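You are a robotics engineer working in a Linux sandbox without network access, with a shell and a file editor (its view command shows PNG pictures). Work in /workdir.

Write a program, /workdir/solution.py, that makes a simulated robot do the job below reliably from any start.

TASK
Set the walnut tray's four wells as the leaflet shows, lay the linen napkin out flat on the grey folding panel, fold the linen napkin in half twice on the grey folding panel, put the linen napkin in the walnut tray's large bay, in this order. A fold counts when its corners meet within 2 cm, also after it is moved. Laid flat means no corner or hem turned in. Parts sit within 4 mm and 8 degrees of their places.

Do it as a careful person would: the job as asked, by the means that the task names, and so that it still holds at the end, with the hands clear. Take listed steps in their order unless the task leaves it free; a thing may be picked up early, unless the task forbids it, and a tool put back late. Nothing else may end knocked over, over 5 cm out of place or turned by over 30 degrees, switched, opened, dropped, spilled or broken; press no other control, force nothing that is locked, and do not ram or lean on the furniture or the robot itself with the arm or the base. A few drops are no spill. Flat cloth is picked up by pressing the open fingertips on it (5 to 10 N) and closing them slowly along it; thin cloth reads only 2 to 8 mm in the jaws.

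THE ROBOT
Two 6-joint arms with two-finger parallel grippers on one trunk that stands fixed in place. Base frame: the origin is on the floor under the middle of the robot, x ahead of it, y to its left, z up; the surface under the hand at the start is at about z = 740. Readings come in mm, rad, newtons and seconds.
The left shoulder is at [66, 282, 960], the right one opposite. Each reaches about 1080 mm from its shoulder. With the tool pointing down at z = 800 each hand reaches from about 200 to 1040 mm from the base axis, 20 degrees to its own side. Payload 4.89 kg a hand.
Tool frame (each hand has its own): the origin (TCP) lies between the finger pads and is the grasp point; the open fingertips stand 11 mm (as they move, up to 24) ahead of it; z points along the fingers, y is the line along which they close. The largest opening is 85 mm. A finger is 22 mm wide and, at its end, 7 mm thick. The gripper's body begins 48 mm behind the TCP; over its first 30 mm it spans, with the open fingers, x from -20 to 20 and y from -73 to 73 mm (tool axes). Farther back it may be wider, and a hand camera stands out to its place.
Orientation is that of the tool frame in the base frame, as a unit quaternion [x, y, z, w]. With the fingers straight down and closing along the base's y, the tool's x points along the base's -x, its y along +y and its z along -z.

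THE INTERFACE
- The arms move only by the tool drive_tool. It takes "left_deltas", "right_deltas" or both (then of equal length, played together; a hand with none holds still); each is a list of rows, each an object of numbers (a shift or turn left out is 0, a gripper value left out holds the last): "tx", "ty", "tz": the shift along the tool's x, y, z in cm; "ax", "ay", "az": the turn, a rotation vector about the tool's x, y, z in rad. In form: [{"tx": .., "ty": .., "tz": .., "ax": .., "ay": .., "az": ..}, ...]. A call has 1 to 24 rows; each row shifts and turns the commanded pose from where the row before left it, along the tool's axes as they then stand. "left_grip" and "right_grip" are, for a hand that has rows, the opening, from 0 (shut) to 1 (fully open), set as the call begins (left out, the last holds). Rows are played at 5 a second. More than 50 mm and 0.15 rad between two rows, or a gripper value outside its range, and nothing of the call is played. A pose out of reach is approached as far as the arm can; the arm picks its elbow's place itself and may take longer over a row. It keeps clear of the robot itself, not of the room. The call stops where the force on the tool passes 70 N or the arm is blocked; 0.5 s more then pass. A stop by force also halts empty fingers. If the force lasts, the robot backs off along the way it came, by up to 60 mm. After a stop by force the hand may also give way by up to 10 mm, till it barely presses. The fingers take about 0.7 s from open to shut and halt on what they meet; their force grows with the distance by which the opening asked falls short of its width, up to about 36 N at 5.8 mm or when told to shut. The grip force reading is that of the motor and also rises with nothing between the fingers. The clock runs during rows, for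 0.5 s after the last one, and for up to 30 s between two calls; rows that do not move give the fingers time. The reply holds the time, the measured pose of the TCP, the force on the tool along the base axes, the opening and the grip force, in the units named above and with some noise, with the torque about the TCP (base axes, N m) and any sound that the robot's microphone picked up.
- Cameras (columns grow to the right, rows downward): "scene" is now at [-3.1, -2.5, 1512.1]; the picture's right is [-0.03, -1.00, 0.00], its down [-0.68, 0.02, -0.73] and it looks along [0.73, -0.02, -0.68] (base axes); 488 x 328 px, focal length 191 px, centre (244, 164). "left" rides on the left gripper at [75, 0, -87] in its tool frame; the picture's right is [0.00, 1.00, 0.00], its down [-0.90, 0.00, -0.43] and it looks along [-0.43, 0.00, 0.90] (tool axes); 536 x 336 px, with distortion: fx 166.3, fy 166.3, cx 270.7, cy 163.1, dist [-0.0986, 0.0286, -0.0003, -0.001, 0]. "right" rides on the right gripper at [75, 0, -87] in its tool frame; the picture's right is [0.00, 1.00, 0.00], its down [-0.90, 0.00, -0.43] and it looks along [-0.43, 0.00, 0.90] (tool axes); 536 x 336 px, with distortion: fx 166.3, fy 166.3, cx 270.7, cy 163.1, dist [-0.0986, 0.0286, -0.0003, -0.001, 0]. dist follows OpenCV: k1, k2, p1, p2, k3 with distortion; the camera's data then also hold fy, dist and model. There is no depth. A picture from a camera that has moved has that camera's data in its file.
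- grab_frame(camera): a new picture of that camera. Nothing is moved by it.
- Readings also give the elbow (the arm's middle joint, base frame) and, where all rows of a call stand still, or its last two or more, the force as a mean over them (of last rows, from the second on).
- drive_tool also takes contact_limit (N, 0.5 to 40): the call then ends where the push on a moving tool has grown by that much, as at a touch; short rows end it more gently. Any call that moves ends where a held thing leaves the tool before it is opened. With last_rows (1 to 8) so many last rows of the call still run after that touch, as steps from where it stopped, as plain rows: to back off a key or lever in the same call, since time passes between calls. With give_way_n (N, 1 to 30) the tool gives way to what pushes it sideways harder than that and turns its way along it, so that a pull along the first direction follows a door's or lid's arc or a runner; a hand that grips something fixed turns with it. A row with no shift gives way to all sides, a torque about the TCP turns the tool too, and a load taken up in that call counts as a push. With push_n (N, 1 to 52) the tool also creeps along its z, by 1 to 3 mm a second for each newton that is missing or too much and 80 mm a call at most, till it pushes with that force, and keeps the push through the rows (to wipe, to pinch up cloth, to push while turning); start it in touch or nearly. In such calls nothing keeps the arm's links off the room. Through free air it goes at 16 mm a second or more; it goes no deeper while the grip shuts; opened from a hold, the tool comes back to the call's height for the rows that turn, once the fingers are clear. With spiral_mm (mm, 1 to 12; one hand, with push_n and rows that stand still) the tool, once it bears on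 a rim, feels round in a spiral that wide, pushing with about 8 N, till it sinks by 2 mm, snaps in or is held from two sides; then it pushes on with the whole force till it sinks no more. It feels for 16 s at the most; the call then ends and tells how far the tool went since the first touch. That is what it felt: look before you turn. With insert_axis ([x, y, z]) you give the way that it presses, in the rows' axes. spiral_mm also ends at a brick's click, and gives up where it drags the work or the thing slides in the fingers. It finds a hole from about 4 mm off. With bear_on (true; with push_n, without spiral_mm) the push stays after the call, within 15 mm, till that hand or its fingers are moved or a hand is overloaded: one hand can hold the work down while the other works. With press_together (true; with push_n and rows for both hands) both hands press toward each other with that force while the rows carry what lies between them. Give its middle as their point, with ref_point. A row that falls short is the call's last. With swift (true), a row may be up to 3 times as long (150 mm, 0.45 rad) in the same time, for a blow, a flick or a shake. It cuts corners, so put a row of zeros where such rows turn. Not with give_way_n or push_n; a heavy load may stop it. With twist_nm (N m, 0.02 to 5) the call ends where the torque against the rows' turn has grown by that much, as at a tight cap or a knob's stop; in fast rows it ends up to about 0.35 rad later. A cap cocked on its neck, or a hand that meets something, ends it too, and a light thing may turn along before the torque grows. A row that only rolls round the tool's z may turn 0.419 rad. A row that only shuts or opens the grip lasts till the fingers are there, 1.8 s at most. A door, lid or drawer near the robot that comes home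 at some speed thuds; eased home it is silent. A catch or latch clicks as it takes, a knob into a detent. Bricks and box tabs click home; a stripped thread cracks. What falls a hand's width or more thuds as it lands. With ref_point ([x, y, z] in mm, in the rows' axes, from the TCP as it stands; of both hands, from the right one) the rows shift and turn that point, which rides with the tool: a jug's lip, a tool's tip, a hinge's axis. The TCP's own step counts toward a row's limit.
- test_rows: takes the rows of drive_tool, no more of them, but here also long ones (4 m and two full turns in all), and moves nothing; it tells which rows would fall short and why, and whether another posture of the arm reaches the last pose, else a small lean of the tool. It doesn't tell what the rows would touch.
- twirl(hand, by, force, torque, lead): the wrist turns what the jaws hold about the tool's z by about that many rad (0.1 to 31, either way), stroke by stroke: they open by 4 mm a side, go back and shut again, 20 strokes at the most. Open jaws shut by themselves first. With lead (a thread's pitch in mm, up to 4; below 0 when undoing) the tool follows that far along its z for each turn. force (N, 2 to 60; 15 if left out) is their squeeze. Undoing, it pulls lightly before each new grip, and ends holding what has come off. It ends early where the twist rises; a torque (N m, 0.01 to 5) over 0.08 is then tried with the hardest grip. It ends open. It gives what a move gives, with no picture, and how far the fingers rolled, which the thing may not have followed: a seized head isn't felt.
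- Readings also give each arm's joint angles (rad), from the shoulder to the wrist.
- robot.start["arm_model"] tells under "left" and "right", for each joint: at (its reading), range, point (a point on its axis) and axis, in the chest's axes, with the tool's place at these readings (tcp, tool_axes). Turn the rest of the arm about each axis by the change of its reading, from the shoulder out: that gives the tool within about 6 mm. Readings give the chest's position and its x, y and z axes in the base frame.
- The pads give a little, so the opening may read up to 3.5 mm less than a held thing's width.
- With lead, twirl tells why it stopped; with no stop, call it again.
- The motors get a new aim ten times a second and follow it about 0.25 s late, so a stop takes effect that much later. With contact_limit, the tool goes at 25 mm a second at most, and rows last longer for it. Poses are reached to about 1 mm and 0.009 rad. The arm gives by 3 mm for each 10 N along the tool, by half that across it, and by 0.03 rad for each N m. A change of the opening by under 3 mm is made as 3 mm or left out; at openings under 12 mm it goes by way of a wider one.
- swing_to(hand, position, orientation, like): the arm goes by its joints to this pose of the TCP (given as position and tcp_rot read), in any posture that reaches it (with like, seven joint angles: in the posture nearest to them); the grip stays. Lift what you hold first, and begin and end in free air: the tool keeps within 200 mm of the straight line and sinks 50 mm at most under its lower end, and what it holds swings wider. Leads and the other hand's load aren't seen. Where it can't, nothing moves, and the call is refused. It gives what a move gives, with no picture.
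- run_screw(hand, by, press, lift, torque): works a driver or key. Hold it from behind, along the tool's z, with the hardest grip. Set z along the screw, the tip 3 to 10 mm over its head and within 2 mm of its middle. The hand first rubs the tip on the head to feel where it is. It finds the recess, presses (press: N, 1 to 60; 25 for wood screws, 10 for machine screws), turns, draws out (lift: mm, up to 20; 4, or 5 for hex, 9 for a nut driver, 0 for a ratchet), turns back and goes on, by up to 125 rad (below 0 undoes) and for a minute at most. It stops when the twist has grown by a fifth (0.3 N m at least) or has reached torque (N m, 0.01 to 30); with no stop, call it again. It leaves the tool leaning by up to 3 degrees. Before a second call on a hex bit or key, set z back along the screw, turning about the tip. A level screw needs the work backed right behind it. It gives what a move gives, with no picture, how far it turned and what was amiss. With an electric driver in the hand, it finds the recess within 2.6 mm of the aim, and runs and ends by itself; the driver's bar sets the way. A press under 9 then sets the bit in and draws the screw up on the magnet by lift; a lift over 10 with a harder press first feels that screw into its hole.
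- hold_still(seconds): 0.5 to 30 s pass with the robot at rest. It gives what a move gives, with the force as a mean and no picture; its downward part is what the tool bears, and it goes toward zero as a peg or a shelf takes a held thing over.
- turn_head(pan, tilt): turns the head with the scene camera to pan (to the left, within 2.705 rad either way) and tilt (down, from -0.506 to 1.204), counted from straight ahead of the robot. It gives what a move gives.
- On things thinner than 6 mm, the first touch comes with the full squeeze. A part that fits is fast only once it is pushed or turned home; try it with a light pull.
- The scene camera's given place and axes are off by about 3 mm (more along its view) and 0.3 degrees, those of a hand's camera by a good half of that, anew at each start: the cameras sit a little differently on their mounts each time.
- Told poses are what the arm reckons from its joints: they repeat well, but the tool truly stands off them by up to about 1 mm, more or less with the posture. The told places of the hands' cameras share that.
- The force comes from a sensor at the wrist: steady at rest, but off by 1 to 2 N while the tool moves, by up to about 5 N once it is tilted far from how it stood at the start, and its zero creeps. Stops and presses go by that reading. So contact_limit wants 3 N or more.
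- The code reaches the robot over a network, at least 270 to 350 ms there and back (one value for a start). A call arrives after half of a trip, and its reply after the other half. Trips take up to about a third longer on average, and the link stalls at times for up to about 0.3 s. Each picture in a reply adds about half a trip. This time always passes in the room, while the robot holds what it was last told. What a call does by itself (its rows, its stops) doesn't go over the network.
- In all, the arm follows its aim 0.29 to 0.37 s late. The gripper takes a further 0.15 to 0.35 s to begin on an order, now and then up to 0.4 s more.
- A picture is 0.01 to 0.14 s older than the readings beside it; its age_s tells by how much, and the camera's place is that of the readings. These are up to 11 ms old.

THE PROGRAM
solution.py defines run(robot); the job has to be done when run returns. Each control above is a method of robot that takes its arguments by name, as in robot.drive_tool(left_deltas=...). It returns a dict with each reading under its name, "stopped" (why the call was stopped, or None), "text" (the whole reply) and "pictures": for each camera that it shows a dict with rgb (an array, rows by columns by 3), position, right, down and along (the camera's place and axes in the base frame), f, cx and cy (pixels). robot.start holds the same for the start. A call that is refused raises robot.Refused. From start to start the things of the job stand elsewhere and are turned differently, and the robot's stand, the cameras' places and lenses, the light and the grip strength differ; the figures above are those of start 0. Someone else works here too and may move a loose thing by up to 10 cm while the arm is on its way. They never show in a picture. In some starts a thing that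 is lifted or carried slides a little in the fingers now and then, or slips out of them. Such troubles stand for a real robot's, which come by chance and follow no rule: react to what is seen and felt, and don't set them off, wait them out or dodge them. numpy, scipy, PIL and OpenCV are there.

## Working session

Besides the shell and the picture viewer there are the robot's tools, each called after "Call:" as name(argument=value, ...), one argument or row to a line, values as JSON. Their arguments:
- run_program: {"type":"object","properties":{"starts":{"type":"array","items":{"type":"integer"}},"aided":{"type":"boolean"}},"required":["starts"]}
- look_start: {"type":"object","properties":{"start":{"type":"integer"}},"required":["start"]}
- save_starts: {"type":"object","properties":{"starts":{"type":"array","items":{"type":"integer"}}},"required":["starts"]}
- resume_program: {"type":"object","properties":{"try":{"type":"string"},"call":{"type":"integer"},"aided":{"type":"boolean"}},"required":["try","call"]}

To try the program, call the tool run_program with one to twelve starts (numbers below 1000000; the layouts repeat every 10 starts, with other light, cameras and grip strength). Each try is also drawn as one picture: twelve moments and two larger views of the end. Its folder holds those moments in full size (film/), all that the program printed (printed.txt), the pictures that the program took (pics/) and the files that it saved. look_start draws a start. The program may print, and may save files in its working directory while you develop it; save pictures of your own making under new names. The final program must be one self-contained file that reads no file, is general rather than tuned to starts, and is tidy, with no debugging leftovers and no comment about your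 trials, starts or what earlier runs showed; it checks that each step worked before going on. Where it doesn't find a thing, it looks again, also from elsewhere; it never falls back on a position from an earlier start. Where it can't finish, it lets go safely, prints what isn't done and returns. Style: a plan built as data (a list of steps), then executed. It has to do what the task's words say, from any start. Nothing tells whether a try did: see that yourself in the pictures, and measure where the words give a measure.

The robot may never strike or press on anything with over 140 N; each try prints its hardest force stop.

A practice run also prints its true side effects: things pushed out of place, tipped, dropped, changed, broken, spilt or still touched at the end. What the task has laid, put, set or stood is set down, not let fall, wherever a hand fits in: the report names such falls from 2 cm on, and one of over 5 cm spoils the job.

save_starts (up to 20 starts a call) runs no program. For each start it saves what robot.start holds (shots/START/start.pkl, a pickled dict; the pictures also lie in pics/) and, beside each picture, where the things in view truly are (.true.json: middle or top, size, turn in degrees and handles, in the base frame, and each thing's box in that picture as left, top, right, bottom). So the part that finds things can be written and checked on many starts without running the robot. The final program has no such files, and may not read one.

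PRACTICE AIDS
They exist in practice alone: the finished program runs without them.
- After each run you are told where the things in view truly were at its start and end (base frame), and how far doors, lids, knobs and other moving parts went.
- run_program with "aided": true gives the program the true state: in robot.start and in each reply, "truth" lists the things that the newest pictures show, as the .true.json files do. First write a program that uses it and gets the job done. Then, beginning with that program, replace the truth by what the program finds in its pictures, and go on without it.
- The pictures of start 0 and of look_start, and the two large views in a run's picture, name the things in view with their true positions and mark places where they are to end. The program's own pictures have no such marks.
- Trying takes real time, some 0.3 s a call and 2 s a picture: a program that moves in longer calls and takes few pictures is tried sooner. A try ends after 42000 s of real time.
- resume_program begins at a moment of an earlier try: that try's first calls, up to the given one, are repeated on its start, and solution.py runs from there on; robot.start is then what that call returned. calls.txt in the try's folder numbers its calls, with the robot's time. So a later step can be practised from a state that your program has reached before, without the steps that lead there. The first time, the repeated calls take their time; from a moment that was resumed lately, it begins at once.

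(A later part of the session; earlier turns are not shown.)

View /workdir/tmp/a.png

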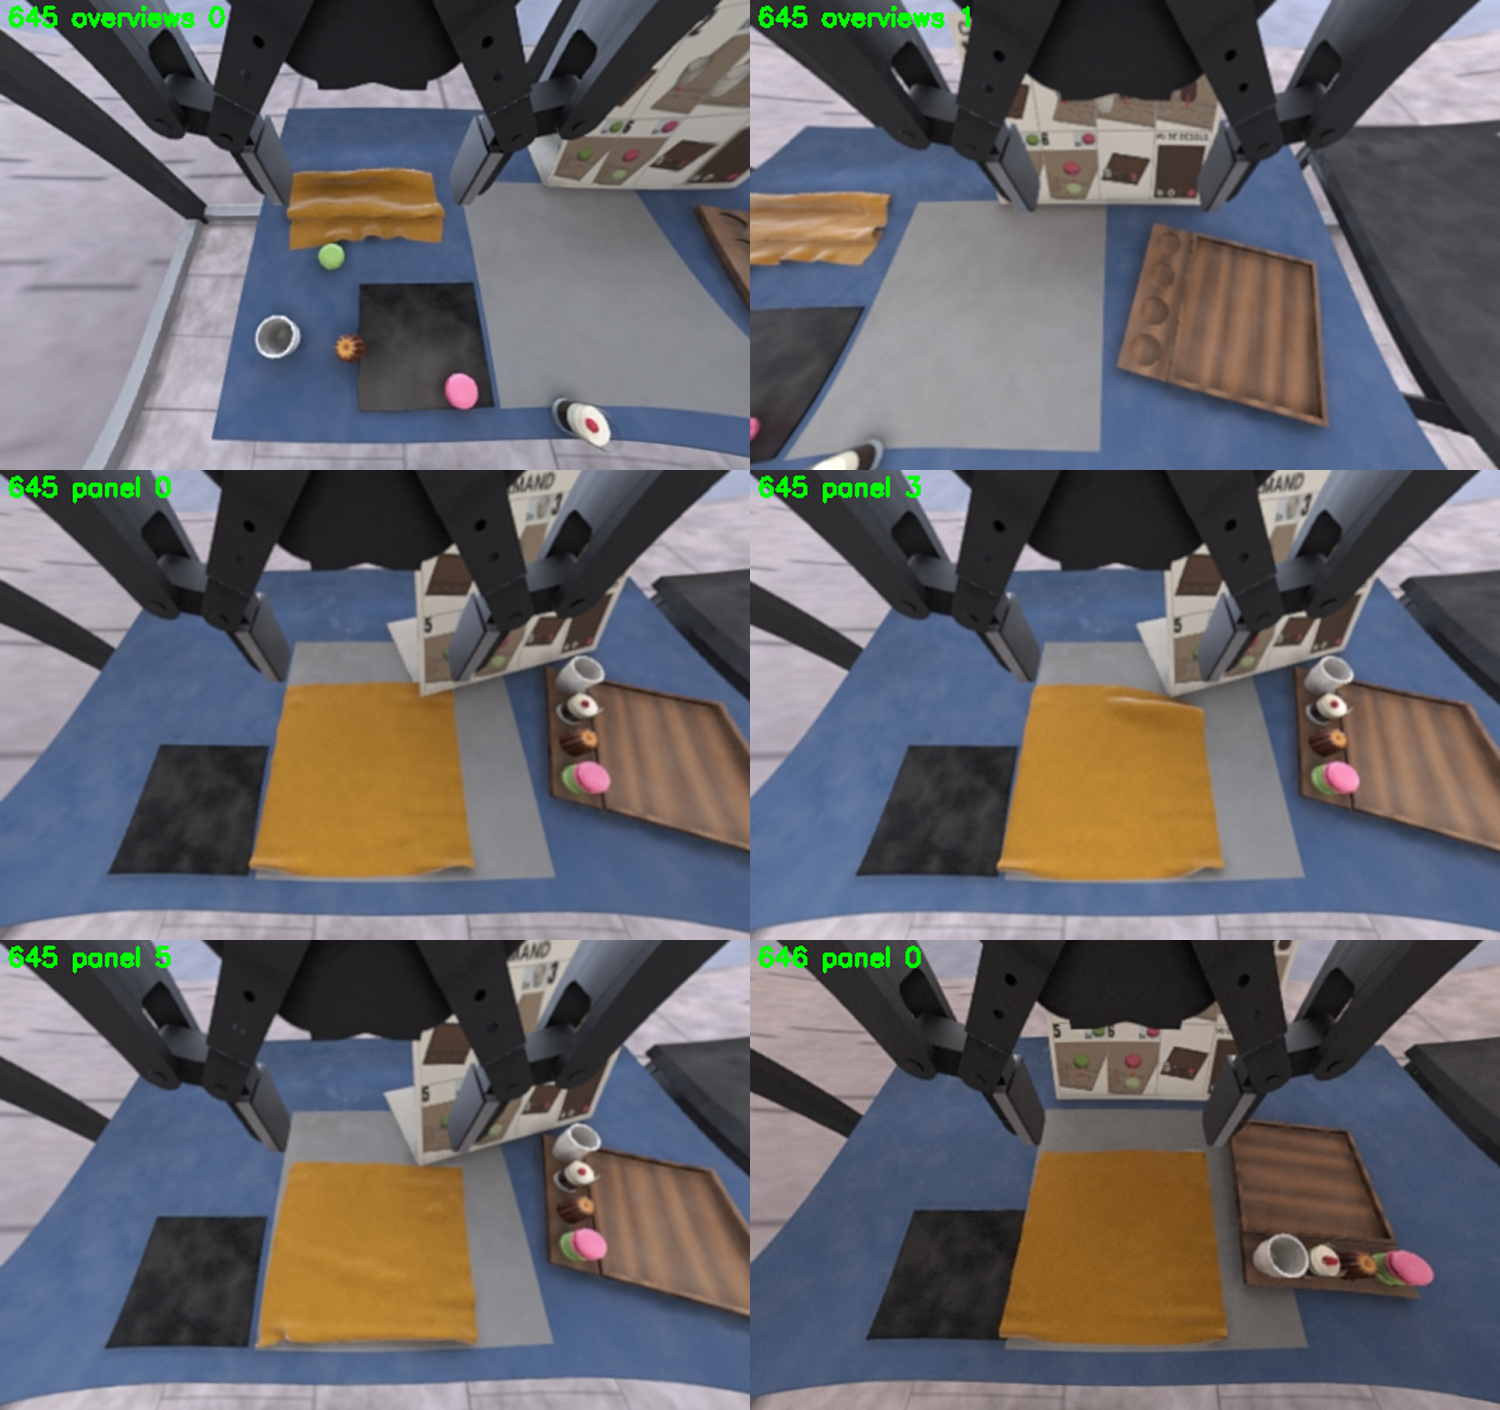

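```bash
cd /workdir && ls && wc -l src/*.py && cat src/a_core.py
```

```text
dev
pics
runs
shots
solution.py
src
start0
tmp
  273 src/a_core.py
  330 src/b_see.py
  407 src/c_serve.py
  463 src/d_napkin.py
   45 src/e_main.py
 1518 total
"""Plate a cafe gourmand: desserts into the tray's wells, then a twice-folded napkin into its bay.

Lengths are in mm, angles in degrees, all in the robot's base frame.
"""
import itertools
import math
from collections import namedtuple

import cv2
import numpy as np
from scipy import ndimage, optimize
from scipy.spatial.transform import Rotation

LEFT, RIGHT = HANDS = ("left", "right")
TABLE = 740.0
UP = np.array([0.0, 0.0, 1.0])
FULLY_OPEN = 85.0
FARTHEST = 1000.0
CAMERA_ON_TOOL = np.array([75.0, 0.0, -87.0])
GRIPPER_COLOUR = np.array([1.01, 1.0, 1.04])
SHOULDER = {LEFT: np.array([60.0, 420.0, 960.0]), RIGHT: np.array([60.0, -420.0, 960.0])}
REST = {LEFT: (600.0, 400.0, 980.0), RIGHT: (600.0, -480.0, 980.0)}


class Trouble(Exception):
    """A step did not work."""


class OutOfReach(Trouble):
    """No pose of the arm gets there."""


# ---------------------------------------------------------------- geometry

Pose = namedtuple("Pose", "at axes")


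def unit(v):
    return np.asarray(v, float) / np.linalg.norm(v)


def heading(v):
    return math.degrees(math.atan2(v[1], v[0]))


def toward(angle):
    return np.array([math.cos(math.radians(angle)), math.sin(math.radians(angle))])


def across(v):
    """The vector a quarter turn to the left of v."""
    return np.array([-v[1], v[0]])


def wrapped(angle):
    return (angle + 180.0) % 360.0 - 180.0


def gap(a, b):
    return float(np.linalg.norm(np.asarray(a, float)[:2] - np.asarray(b, float)[:2]))


def point(xy, z):
    """Points with the x and y of xy at the height z."""
    xy = np.asarray(xy, float)[..., :2]
    return np.concatenate([xy, np.broadcast_to(z, xy.shape[:-1])[..., None]], -1)


def tipped(axes, lean, to):
    """These tool axes with the fingers leaning by that much more toward the heading to."""
    return Rotation.from_rotvec(point(-across(toward(to)), 0.0) * math.radians(lean)).as_matrix() @ axes


def tool_axes(yaw, lean=0.0):
    """Fingers down and leaning toward yaw, the camera on the opposite side."""
    return tipped(Rotation.from_euler("z", yaw, degrees=True).as_matrix() @ np.diag([-1.0, 1.0, -1.0]), lean, yaw)


def finger_length(opening):
    """How far the fingertips stand ahead of the TCP."""
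    return 24.0 - 13.0 * (opening / FULLY_OPEN) ** 2.6


def posture(hand, pose):
    """The span from shoulder to wrist and the roll of the last joint that a pose asks for."""
    along = pose.axes[:, 2]
    wrist = pose.at - 242.0 * along - SHOULDER[hand]
    swing = math.degrees(math.asin(min(1.0, 134.0 / math.hypot(wrist[0], wrist[1]))))
    side = point(across(toward(heading(wrist) + (swing if hand == LEFT else -swing))), 0.0)
    link = unit(np.cross(along, side))
    ahead = -pose.axes[:, 0]
    roll = math.degrees(math.atan2(np.cross(link, ahead) @ -along, link @ ahead))
    return float(np.linalg.norm(wrist - side * (wrist @ side) - 100.0 * link)), roll


def reaches(hand, pose, span_limit=798.0):
    span, roll = posture(hand, pose)
    return span < span_limit and abs(roll) < 160.0


def vantage(hand, xy, z, yaw):
    """A pose with the camera over xy and about that yaw; short of xy where the arm does not reach."""
    inward = unit(SHOULDER[hand][:2] - xy[:2])
    for short in np.arange(0.0, 600.0, 15.0):
        for turn in sorted(range(-170, 181, 10), key=abs):
            axes = tool_axes(yaw + turn)
            pose = Pose(point(xy[:2] + short * inward, z) - axes @ CAMERA_ON_TOOL, axes)
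            if reaches(hand, pose) and pose.at[0] < FARTHEST:
                return pose
    raise Trouble("no place to look from")


def raised(pose, by):
    return Pose(pose.at + by * UP, pose.axes)


def shifted(pose, by):
    return Pose(pose.at + point(by, 0.0), pose.axes)


def advanced(pose, by):
    return Pose(pose.at + by * pose.axes[:, 2], pose.axes)


def at_height(pose, z):
    return Pose(point(pose.at, z), pose.axes)


# ---------------------------------------------------------------- the robot

def white_balanced(rgb):
    """A hand camera's picture without its colour cast, judged by the gripper's body at the lower edge."""
    middle = rgb.shape[1] // 2
    body = rgb[-45:-5, middle - 28:middle + 28].mean(axis=(0, 1)) / GRIPPER_COLOUR
    return rgb * np.clip((body[1] / body) ** 0.8, 0.8, 1.25).astype(np.float32)


class View:
    """One picture with the camera that took it."""

    def __init__(self, picture, shift=(0.0, 0.0, 0.0)):
        self.rgb = white_balanced(np.asarray(picture["rgb"], np.float32))
        self.origin = np.array(picture["position"], float) + shift
        self.axes = np.array([picture["right"], picture["down"], picture["along"]], float)
        self.focal = np.array([picture["f"], picture.get("fy") or picture["f"]])
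        self.centre = np.array([picture["cx"], picture["cy"]], float)
        self.dist = np.zeros(5) if picture.get("dist") is None else np.array(picture["dist"], float)

    def pixels(self, points):
        local = (np.asarray(points, float) - self.origin) @ self.axes.T
        x, y = np.moveaxis(local[..., :2] / np.maximum(local[..., 2:], 1e-3), -1, 0)
        r2 = np.minimum(x * x + y * y, 25.0)
        k1, k2, p1, p2, k3 = self.dist
        radial = 1 + r2 * (k1 + r2 * (k2 + r2 * k3))
        bent = np.stack([x * radial + 2 * p1 * x * y + p2 * (r2 + 2 * x * x),
                         y * radial + 2 * p2 * x * y + p1 * (r2 + 2 * y * y)], -1)
        return bent * self.focal + self.centre


class Rig:
    """The two arms and their cameras."""

    def __init__(self, robot):
        self.robot = robot
        self.readings = robot.start
        self.mount_error = {hand: np.zeros(3) for hand in HANDS}

    def pose(self, hand):
        return Pose(np.array(self.readings[hand + "_position"], float),
                    Rotation.from_quat(self.readings[hand + "_tcp_rot"]).as_matrix())

    def poses(self, hands):
        return {hand: self.pose(hand) for hand in hands}

    def opening(self, hand):
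        return self.readings[hand + "_opening"]

    def squeeze(self, hand):
        return self.readings[hand + "_gripper_force"]

    def force(self, hand):
        return np.array(self.readings[hand + "_contact_force"], float)

    def _play(self, rows, grip, how):
        """Play rows for one or both hands; gives the reason for a stop, or None."""
        count = len(next(iter(rows.values())))
        for first in range(0, count, 24):
            call = {hand + "_deltas": rows[hand][first:first + 24] for hand in rows}
            if grip is not None and first == 0:
                call.update({hand + "_grip": min(grip / FULLY_OPEN, 1.0) for hand in rows})
            self.readings = self.robot.drive_tool(**call, **how)
            if self.readings["stopped"]:
                return self.readings["stopped"]
        return None

    @staticmethod
    def _turn(hand, start, end):
        """The turn between two poses, the way round that keeps the last joint within its range."""
        turn = Rotation.from_matrix(start.axes.T @ end.axes).as_rotvec()
        if abs(posture(hand, end)[1] - posture(hand, start)[1] + math.degrees(turn[2])) > 180.0:
            turn = turn - 2 * math.pi * unit(turn)
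        return turn

    def _waypoints(self, stations, step):
        """Straight lines from where the hands are through the stations, cut into rows."""
        points = [self.poses(stations[0])]
        for station in stations:
            here = points[-1]
            turns = {hand: self._turn(hand, here[hand], station[hand]) for hand in here}
            count = math.ceil(max(max(np.linalg.norm(station[hand].at - here[hand].at) / step,
                                      np.linalg.norm(turns[hand]) / 0.145, 1.0) for hand in here))
            points += [{hand: Pose(at + share * (station[hand].at - at),
                                   axes @ Rotation.from_rotvec(share * turns[hand]).as_matrix())
                        for hand, (at, axes) in here.items()} for share in np.arange(1, count + 1) / count]
        return points

    @staticmethod
    def _row(start, end):
        turn = Rotation.from_matrix(start.axes.T @ end.axes).as_rotvec()
        values = [*(start.axes.T @ (end.at - start.at) / 10.0), *turn]
        return dict(zip(("tx", "ty", "tz", "ax", "ay", "az"), map(float, values)))

    def follow(self, stations, step=45.0, grip=None, settle=0, holds=lambda: True, **how):
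        """Go through stations, each a {hand: pose}, in rows of at most step mm. Gives the reason for a stop, or None.

        The robot also stops when something merely brushes off the fingers; the move then goes on if holds() says so.
        """
        for _ in range(5):
            points = self._waypoints(stations, step)
            rows = {hand: [self._row(a[hand], b[hand]) for a, b in zip(points, points[1:])] + [{}] * settle
                    for hand in points[0]}
            stop = self._play(rows, grip, how)
            if not stop or "left the tool" not in stop or not holds():
                break
            off = [sum(np.linalg.norm(list(self._row(self.pose(hand), pose).values()) * np.repeat([1.0, 10.0], 3))
                       for hand, pose in there.items()) for there in points[:-1]]
            stations, step = points[int(np.argmin(off)) + 1:], step + 0.1
        return stop

    def move(self, hand, *poses, **how):
        return self.follow([{hand: pose} for pose in poses], **how)

    def stay(self, hands, rows, grip=None, **how):
        return self._play({hand: [{}] * rows for hand in hands}, grip, how)

    def travel(self, goals, clear=880.0, **how):
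        """Take empty hands to {hand: pose}, crossing no lower than the height clear."""
        def lifted(poses):
            return {hand: at_height(pose, max(pose.at[2], clear)) for hand, pose in poses.items()}
        here = self.poses(goals)
        if min(pose.at[2] for pose in here.values()) < clear - 30.0:
            self.follow([lifted(here)])
        low = min(pose.at[2] for pose in goals.values()) < clear
        stop = self.follow([lifted(goals), goals] if low else [goals], **how)
        if stop:
            raise Trouble(f"the arm was stopped on its way: {stop}")

    def rest(self, *hands):
        away = {hand: Pose(np.array(REST[hand]), tool_axes(0.0)) for hand in hands
                if np.linalg.norm(self.pose(hand).at - REST[hand]) > 20.0}
        if away:
            self.travel(away, grip=FULLY_OPEN)

    def picture(self, hand):
        return self.robot.grab_frame(camera=hand)["pictures"][hand]

    def view(self, hand):
        return View(self.picture(hand), self.pose(hand).axes @ self.mount_error[hand])

    def look_down(self, hand, xy, z, yaw=0.0):
        """Bring the hand's camera to the height z over xy, or as near to that as it gets, and take a view."""
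        self.travel({hand: vantage(hand, xy, z, yaw)}, clear=min(z - 90.0, 880.0), grip=FULLY_OPEN)
        return self.view(hand)
```

```bash
cd /workdir && cat src/d_napkin.py
```

```text
# ---------------------------------------------------------------- hands on cloth

def tip_pose(xy, height, axes):
    """The pose that has the shut fingertips over xy, their lowest edge that high above the table."""
    lowest = 11.0 * abs(axes[2, 0]) + 7.0 * abs(axes[2, 1])
    return advanced(Pose(point(xy, TABLE + height + lowest), axes), -finger_length(0.0))


def fingertips(rig, hand):
    return advanced(rig.pose(hand), finger_length(0.0)).at[:2]


def each(poses, change, *by):
    return {hand: change(pose, *by) for hand, pose in poses.items()}


def least_lean(hand, places, yaw, to, least=0):
    """The least lean toward the heading to with which the fingertips reach all places, each an (xy, height)."""
    for lean in range(least, 61):
        if all(reaches(hand, tip_pose(xy, height, tipped(tool_axes(yaw), lean, to))) for xy, height in places):
            return lean
    raise OutOfReach("the napkin is out of reach")


def reaching(hand, xy, height, yaw, to=None):
    """The most upright pose with the fingertips over xy; unless told otherwise it leans away from the shoulder."""
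    to = heading(xy - SHOULDER[hand][:2]) if to is None else to
    lean = least_lean(hand, [(xy, height), (xy, height + 40.0)], yaw, to)
    return tip_pose(xy, height, tipped(tool_axes(yaw), lean, to))


def press_on(rig, poses, opening, force):
    """Set the fingertips on the cloth and press. Gives the poses in which they were meant to touch."""
    poses = each(poses, advanced, finger_length(0.0) - finger_length(opening))
    rig.travel(each(poses, raised, 40.0), grip=opening, clear=845.0)
    rig.follow([each(poses, raised, 7.0)], step=11.0, contact_limit=12.0)
    rig.stay(poses, 6, push_n=force)
    return poses


def lift_off(rig, hands):
    rig.follow([each(rig.poses(hands), raised, 50.0)], step=20.0)


def pinch(rig, poses, opening, force):
    """Pinch up the cloth. Lets go again and gives False unless every hand has some."""
    press_on(rig, poses, opening, force)
    rig.stay(poses, 3, grip=0.0, push_n=force)
    rig.stay(poses, 1)
    if holds_cloth(rig, poses):
        return True
    release(rig, poses, 30.0)
    return False


def holds_cloth(rig, hands):
    return all(0.6 < rig.opening(hand) < 14.0 for hand in hands)


def lead(rig, stations, step, settle=0):
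    """Lead held cloth through stations."""
    hands = list(stations[0])
    stop = rig.follow(stations, step=step, settle=settle, holds=lambda: holds_cloth(rig, hands))
    if stop or not holds_cloth(rig, hands):
        raise Trouble(stop or "the napkin slipped out of the fingers")


def release(rig, hands, opening, back=45.0):
    rig.stay(hands, 1, grip=opening)
    rig.follow([each(rig.poses(hands), advanced, -back)], step=15.0)


def drag(rig, path, opening, force, step):
    """Press the left fingertips on the cloth and slide it along a path of (xy, yaw)."""
    rig.rest(RIGHT)
    poses = [reaching(LEFT, xy, 0.0, yaw) for xy, yaw in path]
    press_on(rig, {LEFT: poses[0]}, opening, force)
    sunk = rig.pose(LEFT).at[2] - poses[0].at[2]
    rig.move(LEFT, *(raised(pose, sunk) for pose in poses[1:]), step=step, push_n=force, settle=2)
    lift_off(rig, [LEFT])


def look_at_napkin(table, hand, xy, z, box=WORKTOP, about=0.0, level=TABLE + 3.0):
    """The napkin as a hand's camera sees it from the height z over xy, or from a little farther back."""
    rig = table.rig
    if hand == RIGHT:
        rig.rest(LEFT)
    for back in (0.0, 40.0):
        view = rig.look_down(hand, np.array(xy) - (back, 0.0), z + back)
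        cloth = find_cloth(view, *box, level, about)
        if cloth is not None:
            table.cloth = cloth.outline[::16]
            return cloth
    raise Trouble("the napkin is not seen where it should be")


def look_at_panel(table, y):
    return look_at_napkin(table, RIGHT, (table.panel[0][0] + 80.0, y), 1110.0,
                          ((WORKTOP[0][0], y - 260.0), (WORKTOP[1][0], y + 260.0)))


# ---------------------------------------------------------------- laying the napkin out

WITHIN_BOTH_REACHES = np.array([865.0, -50.0])
HELD_APART = 270.0

# The way of the held corners as (x from the panel's near edge, height): the far hem touches first and is drawn flat.
LAYING_PATH = ((380.0, 290.0), (280.0, 258.0), (220.0, 195.0), (135.0, 105.0), (82.0, 50.0), (52.0, 20.0),
               (38.0, 8.0), (26.0, 4.0))


def tray_reach(table):
    return table.tray.corners()[:, 1].max()


def napkin_middle(table):
    """The y at which the flat napkin's middle is to lie: clear of the tray, on the panel, between the arms."""
    return max(min(-75.0, table.panel[1][1] - NAPKIN / 2 - 4.0), tray_reach(table) + NAPKIN / 2 + 16.0)


def look_at_near_hem(table):
    """The right and the left end of the napkin's near hem."""
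    for _ in range(3):
        if not len(table.cloth):
            for view in table.overviews(LEFT):
                table.note(view)
        if not len(table.cloth):
            raise Trouble("the napkin is nowhere seen")
        y = (table.cloth[:, 1].min() + table.cloth[:, 1].max()) / 2
        xy = np.array([table.cloth[:, 0].min() - 30.0, y])
        ends = look_at_napkin(table, LEFT, xy, 1040.0, ((WORKTOP[0][0], y - 320.0), (1160.0, y + 320.0))).near_hem()
        if all(abs(end[1] - y) < 240.0 and end[0] > xy[0] - 90.0 for end in ends):
            break
    return ends


def corner_hold(hand, corner, along):
    """The pose for pinching a corner across its hem, which runs off along that direction."""
    inward = across(along) * (1.0 if hand == LEFT else -1.0)
    xy, yaw = corner + 14.0 * along + 15.0 * inward, heading(along)
    return reaching(hand, xy, 0.0, yaw, yaw if along @ (xy - SHOULDER[hand][:2]) > 0.0 else yaw + 180.0)


def take_right_corner(table):
    """Draw the near hem's right end within reach and pinch it."""
    for _ in range(6):
        table.rig.rest(RIGHT)
        right, left = look_at_near_hem(table)
        along = unit(left - right)
        try:
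            hold = corner_hold(RIGHT, right, along)
        except OutOfReach:
            xy, shift = right + 28.0 * along - 35.0 * across(along), WITHIN_BOTH_REACHES - right
            drag(table.rig, [(xy, -60.0), (xy + shift, -60.0)], 0.0, 9.0, 15.0)
            table.cloth = table.cloth + shift
            continue
        table.rig.rest(LEFT)
        if pinch(table.rig, {RIGHT: hold}, 36.0, 7.0):
            return
    raise Trouble("the napkin's right corner cannot be taken")


def take_left_corner(table):
    """Draw the napkin onto the panel by its right corner and pinch the left one."""
    rig = table.rig
    start = fingertips(rig, RIGHT)
    shift = np.array([0.0, napkin_middle(table) - 145.0 - start[1]])
    if shift[1] < -40.0:
        lead(rig, [{RIGHT: raised(rig.pose(RIGHT), 8.0)}, {RIGHT: reaching(RIGHT, start + shift, 8.0, 90.0)}], 20.0)
        table.cloth = table.cloth + shift
    for _ in range(4):
        _, left = look_at_near_hem(table)
        held = fingertips(rig, RIGHT) - (15.0, 14.0)
        if pinch(rig, {LEFT: corner_hold(LEFT, left, unit(held - left))}, 36.0, 7.0):
            return
    raise Trouble("the napkin's left corner cannot be taken")


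def both_corners(xy, height, apart=HELD_APART, turn=0.0):
    half = toward(turn + 90.0) * apart / 2
    return {LEFT: reaching(LEFT, xy + half, height, turn - 90.0, turn),
            RIGHT: reaching(RIGHT, xy - half, height, turn + 90.0, turn)}


def spread(table):
    """Let the napkin hang out from its near corners and lay it down toward the robot."""
    rig, near, y = table.rig, table.panel[0][0], napkin_middle(table) + 12.0
    left, right = (fingertips(rig, hand) for hand in HANDS)
    halfway = both_corners((left + right) / 2 + (20.0, 0.0), 130.0, (gap(left, right) + HELD_APART) / 2,
                           (heading(left - right) - 90.0) / 2)
    lead(rig, [each(rig.poses(HANDS), raised, 20.0)], 12.0)
    lead(rig, [halfway, both_corners(np.array([near + 280.0, y]), 340.0)], 28.0, settle=8)
    lead(rig, [both_corners(np.array([near + 390.0, y]), 305.0)], 28.0, settle=8)
    lead(rig, [both_corners(np.array([near + x, y]), height) for x, height in LAYING_PATH], 16.0)
    release(rig, HANDS, 36.0)


def press_corners(rig, cloth):
    """Press out the kinks that the pinches have left in the near corners."""
    _, right, left, _ = cloth.tips
    along = unit(left - right)
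    inward, yaw = -12.0 * across(along), heading(along)
    press_on(rig, {LEFT: reaching(LEFT, left - 20.0 * along + inward, 0.0, yaw - 180.0),
                   RIGHT: reaching(RIGHT, right + 20.0 * along + inward, 0.0, yaw)}, 10.0, 12.0)
    lift_off(rig, HANDS)


def pull_square(rig, cloth):
    """Stretch the shorter diagonal."""
    left, right = cloth.tips[[3, 1] if cloth.skew() > 0.0 else [2, 0]]
    along, by = unit(right - left), 2.0 + 0.46 * min(abs(cloth.skew()), 30.0)
    press_on(rig, {LEFT: reaching(LEFT, left + 45.0 * along, 0.0, -30.0),
                   RIGHT: reaching(RIGHT, right - 45.0 * along, 0.0, 60.0)}, 0.0, 12.0)
    rig.follow([{LEFT: shifted(rig.pose(LEFT), -by * along), RIGHT: shifted(rig.pose(RIGHT), by * along)}],
               step=2.0, push_n=12.0, settle=3)
    lift_off(rig, HANDS)


def lies_flat(cloth, slack=0.0):
    return cloth.sides().min() > NAPKIN - 20.0 - slack and cloth.bluntness().max() < 13.0 + slack


def lay_out(table):
    """Lay the napkin flat and square on the panel."""
    rig = table.rig
    for _ in range(4):
        take_right_corner(table)
        take_left_corner(table)
        spread(table)
        cloth = look_at_panel(table, napkin_middle(table))
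        if not lies_flat(cloth, slack=15.0):
            continue
        press_corners(rig, cloth)
        cloth = look_at_panel(table, cloth.middle[1])
        for _ in range(2):
            if abs(cloth.skew()) > 7.0:
                pull_square(rig, cloth)
                cloth = look_at_panel(table, cloth.middle[1])
        if lies_flat(cloth):
            table.napkin = cloth
            return
    raise Trouble("the napkin does not lie flat")


# ---------------------------------------------------------------- the first fold

# The way of the held crease as (y from where it is to lie, height): both halves touch first and are drawn flat.
FIRST_FOLD_PATH = ((-245.0, 145.0), (-135.0, 109.0), (-85.0, 60.0), (-35.0, 20.0), (-15.0, 4.0))
HANGING_HALF = 157.0


def is_halved(cloth):
    right, near, left, far = cloth.sides()
    return max(near, far) < NAPKIN / 2 + 8.0 and max(right, left) < NAPKIN + 10.0 and cloth.bluntness().max() < 13.0


def fold_once(table):
    """Pinch both ends of the napkin's middle line, let the halves hang together and lay them down to the right."""
    rig, cloth = table.rig, table.napkin
    crease = min(max(-10.0, tray_reach(table) + 255.0), table.panel[1][1] - 20.0)
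    path = [(crease - 260.0, HANGING_HALF)] + [(crease + y, height) for y, height in FIRST_FOLD_PATH]
    for _ in range(3):
        near, far = cloth.tips[[1, 2]].mean(axis=0), cloth.tips[[0, 3]].mean(axis=0)
        along = unit(far - near)
        starts = {LEFT: near + 15.0 * along, RIGHT: far - 5.0 * along}
        xs = {LEFT: table.panel[0][0] + 30.0, RIGHT: table.panel[0][0] + 30.0 + gap(*starts.values())}
        leans = {hand: least_lean(hand, [(starts[hand], HANGING_HALF)] + [((xs[hand], y), z) for y, z in path],
                                  0.0, 0.0, least) for hand, least in ((LEFT, 10), (RIGHT, 17))}
        holds = {hand: tip_pose(starts[hand], 0.0, tool_axes(heading(along), leans[hand])) for hand in HANDS}
        if pinch(rig, holds, 56.0, 9.0):
            break
        cloth = look_at_panel(table, cloth.middle[1])
    else:
        raise Trouble("the napkin's middle line cannot be taken")
    stations = [{hand: tip_pose((xs[hand], y), height, tool_axes(0.0, leans[hand])) for hand in HANDS}
                for y, height in path]
    lead(rig, [each(holds, raised, 25.0), each(holds, raised, HANGING_HALF), stations[0]], 18.0, settle=6)
    lead(rig, stations[1:], 14.0)
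    release(rig, HANDS, 30.0)
    table.napkin = look_at_panel(table, crease - NAPKIN / 4)
    if not is_halved(table.napkin):
        raise Trouble("the corners of the first fold do not meet")


# ---------------------------------------------------------------- the second fold

# Layers are taken together by their faces where they stand out over the table's edge, too little to droop.
HEM_OVERHANG, CORNER_OVERHANG, SHORT_OF_EDGE = 17.0, 33.0, 4.0
SCOOP_LEAN, SCOOP_OPENING = 72.0, 60.0

# The way of the held hem as (x from the table's edge, height, lean).
SECOND_FOLD_PATH = ((0.0, 43.0, 60.0), (8.0, 110.0, 35.0), (5.0, 170.0, 10.0), (35.0, 140.0, -5.0),
                    (92.0, 85.0, -20.0))


def seek_edge(table):
    near = table.panel[0][0]
    table.rig.rest(LEFT)
    for y in (-90.0, -200.0, 20.0):
        table.edge = find_edge(table.rig.look_down(RIGHT, np.array([near, y]), 1020.0))
        if table.edge is not None and table.edge < near:
            return
    raise Trouble("the table's edge is not seen")


def look_at_overhang(table, y, about=0.0):
    box = (table.edge - 70.0, y - 150.0), (table.edge + (150.0 if about == 0.0 else 230.0), y + 150.0)
    return look_at_napkin(table, RIGHT, (table.edge + 40.0, y), 1020.0, box, about, TABLE + 1.0)


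def scoop(table, holds, most):
    """Come in from beyond the table's edge and shut the fingers on what stands out. holds(x, height, lean) poses them."""
    rig, x = table.rig, table.edge - SHORT_OF_EDGE
    above, before, there = holds(x - 35.0, 85.0, 45.0), holds(x - 32.0, -1.5, SCOOP_LEAN), holds(x, -1.5, SCOOP_LEAN)
    rig.travel(above, grip=SCOOP_OPENING, clear=850.0)
    rig.follow([before])
    rig.follow([there], step=10.0, contact_limit=6.0)
    rig.stay(there, 2, grip=0.0)
    if holds_cloth(rig, there) and rig.opening(RIGHT) < most:
        return True
    rig.stay(there, 2, grip=SCOOP_OPENING)
    rig.follow([before, above], step=20.0)
    return False


def hem_over_edge(table, overhang):
    """Slide the once-folded napkin till its near hem stands out that far. Gives the hem's right and left end."""
    cloth = table.napkin
    for _ in range(5):
        _, right, left, _ = cloth.corners
        middle, inward = (right + left) / 2, -across(unit(left - right))
        if abs(table.edge - overhang - middle[0]) < 2.5 and abs(right[0] - left[0]) < 5.0:
            return right, left
        goal = np.array([table.edge - overhang + 74.0, middle[1]])
        drag(table.rig, [(middle + 74.0 * inward, heading(inward)), (goal, 0.0)], 70.0, 8.0, 7.0)
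        cloth = table.napkin = look_at_overhang(table, middle[1])
    raise Trouble("the napkin cannot be slid to the table's edge")


def hem_holds(right, left):
    """The poses of both hands on a hem between these y, leaning apart so that they have room side by side."""
    def holds(x, height, lean, aside=0.0):
        back = 2.0 * math.sin(math.radians(lean))
        return {LEFT: tip_pose((x - back, left - 18.0 + aside), height, tipped(tool_axes(-90.0, 22.0), lean, 0.0)),
                RIGHT: tip_pose((x, right + 16.0 + aside), height, tipped(tool_axes(90.0, 11.0), lean, 0.0))}
    return holds


def far_corner(table, expected):
    """The folded napkin's far right corner, seen past the fingers that hold its near hem."""
    cloth = find_cloth(table.rig.view(RIGHT), expected - (70.0, 40.0), expected + (50.0, 110.0))
    if cloth is None or gap(cloth.corners[0], expected) > 25.0:
        return expected
    return cloth.corners[0]


def is_quartered(cloth, slack=0.0):
    return cloth.sides().max() < NAPKIN / 2 + 14.0 + slack and cloth.bluntness().max() < 15.0 + slack


def look_at_pack(table, y):
    near = table.panel[0][0]
    return look_at_napkin(table, RIGHT, (near + 60.0, y), 1020.0, ((near - 80.0, y - 180.0), (near + 330.0, y + 180.0)),
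                          level=TABLE + 6.0)


def fold_again(table):
    """Take the near hem by both layers and lay it over onto the far hem."""
    rig = table.rig
    seek_edge(table)
    for overhang in (HEM_OVERHANG, HEM_OVERHANG - 3.0, HEM_OVERHANG + 2.0):
        right, left = hem_over_edge(table, overhang)
        holds = hem_holds(right[1], left[1])
        if scoop(table, holds, 6.0):
            break
        table.napkin = look_at_overhang(table, (right[1] + left[1]) / 2)
    else:
        raise Trouble("the napkin's hem cannot be taken")
    lead(rig, [holds(table.edge + x, height, lean) for x, height, lean in SECOND_FOLD_PATH], 16.0, settle=2)
    far = far_corner(table, right + (NAPKIN - 92.0, 0.0))
    x, aside = far[0] - (table.edge - right[0]) - 2.0, far[1] - right[1]
    lead(rig, [holds(x - 17.0, 37.0, -29.0, aside), holds(x, 10.0, -31.0, aside)], 9.0)
    release(rig, HANDS, 16.0, back=25.0)
    table.napkin = look_at_pack(table, far[1] + NAPKIN / 4)
    if not is_quartered(table.napkin):
        raise Trouble("the corners of the second fold do not meet")


# ---------------------------------------------------------------- into the bay

# The way of the held corners as (distance past the bay's middle, height over its floor, lean backward).
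OVER_DESSERTS = 275.0
BAY_PATH = ((-135.0, OVER_DESSERTS, 0.0), (-135.0, 215.0, 0.0), (-131.0, 190.0, 0.0), (-46.0, 146.0, 0.0),
            (9.0, 92.0, 12.0), (56.0, 36.0, 36.0), (80.0, 11.0, 36.0))


def corners_over_edge(table, overhang):
    """Turn and slide the folded napkin till its four corners stand out over the table's edge. Gives their place."""
    cloth, lead_corner = table.napkin, table.napkin.corners[0]
    y = min(cloth.middle[1], table.panel[1][1] - 125.0)
    for _ in range(5):
        turn = wrapped(180.0 - heading(lead_corner - cloth.middle))
        if abs(table.edge - overhang - lead_corner[0]) < 3.0 and abs(turn) < 8.0:
            return lead_corner
        radius = gap(lead_corner, cloth.middle)
        goal = np.array([table.edge - overhang + radius, y])
        aside = np.array([cloth.middle[0], y])
        stages = [(aside, -30.0 - turn), (goal + (overhang + 6.0, 0.0), -30.0)] if abs(turn) > 20.0 else []
        drag(table.rig, [(cloth.middle, -30.0 - turn), *stages, (goal, -30.0)], 60.0, 8.0, 7.0)
        cloth = look_at_overhang(table, y, about=-135.0)
        table.napkin, lead_corner = cloth, cloth.corners[0]
    raise Trouble("the napkin cannot be slid to the table's edge")


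def corner_holds(y):
    return lambda x, height, lean: {RIGHT: tip_pose((x, y), height, tipped(tool_axes(-90.0), lean, 0.0))}


def bay_path(tray):
    """The poses for laying the napkin into the bay along one of its diagonals, the first one clear of the desserts."""
    middle = tray.place(np.add(Tray.BAY_MIDDLE, (0.0, 9.0)))
    for way in sorted(tray.turn + np.arange(45.0, 360.0, 90.0), key=lambda way: abs(wrapped(way + 160.0))):
        for least in range(0, 37, 4):
            poses = [tip_pose(middle + past * toward(way), Tray.FLOOR - TABLE + height,
                              tipped(tool_axes(way + 90.0), -max(lean, least), way)) for past, height, lean in BAY_PATH]
            if all(reaches(RIGHT, pose) for pose in poses):
                return poses
    raise Trouble("the tray's bay is out of reach")


def lies_in_bay(tray, cloth):
    return np.all(abs(tray.local(cloth.tips) - Tray.BAY_MIDDLE) < Tray.BAY_HALF)


def put_in_bay(table):
    """Take the folded napkin by its four corners and lay it into the tray."""
    rig = table.rig
    for overhang in (CORNER_OVERHANG, CORNER_OVERHANG - 4.0, CORNER_OVERHANG + 4.0):
        corner = corners_over_edge(table, overhang)
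        holds = corner_holds(corner[1])
        if scoop(table, holds, 7.0):
            break
        table.napkin = look_at_overhang(table, corner[1], about=-135.0)
    else:
        raise Trouble("the napkin's corners cannot be taken")
    lead(rig, [holds(table.edge + x, height, lean)
               for x, height, lean in ((0.0, 43.0, 60.0), (25.0, 110.0, 35.0), (70.0, OVER_DESSERTS + 7.0, 0.0))], 18.0)
    for _ in range(3):
        path = bay_path(table.tray)
        lead(rig, [{RIGHT: path[0]}], 25.0, settle=4)
        view = rig.view(RIGHT)
        if table.tray_stands(view):
            break
        table.set_tray(table.tray.followed(view))
    lead(rig, [{RIGHT: pose} for pose in bay_path(table.tray)[1:]], 14.0)
    release(rig, [RIGHT], 18.0)
    bay = table.tray.place(Tray.BAY_MIDDLE)
    table.napkin = look_at_napkin(table, RIGHT, bay - (40.0, 0.0), 1040.0, (bay - 170.0, bay + 170.0),
                                  table.tray.turn, Tray.FLOOR + 6.0)
    if not (lies_in_bay(table.tray, table.napkin) and is_quartered(table.napkin, slack=10.0)):
        raise Trouble("the napkin does not lie folded in the bay")
```

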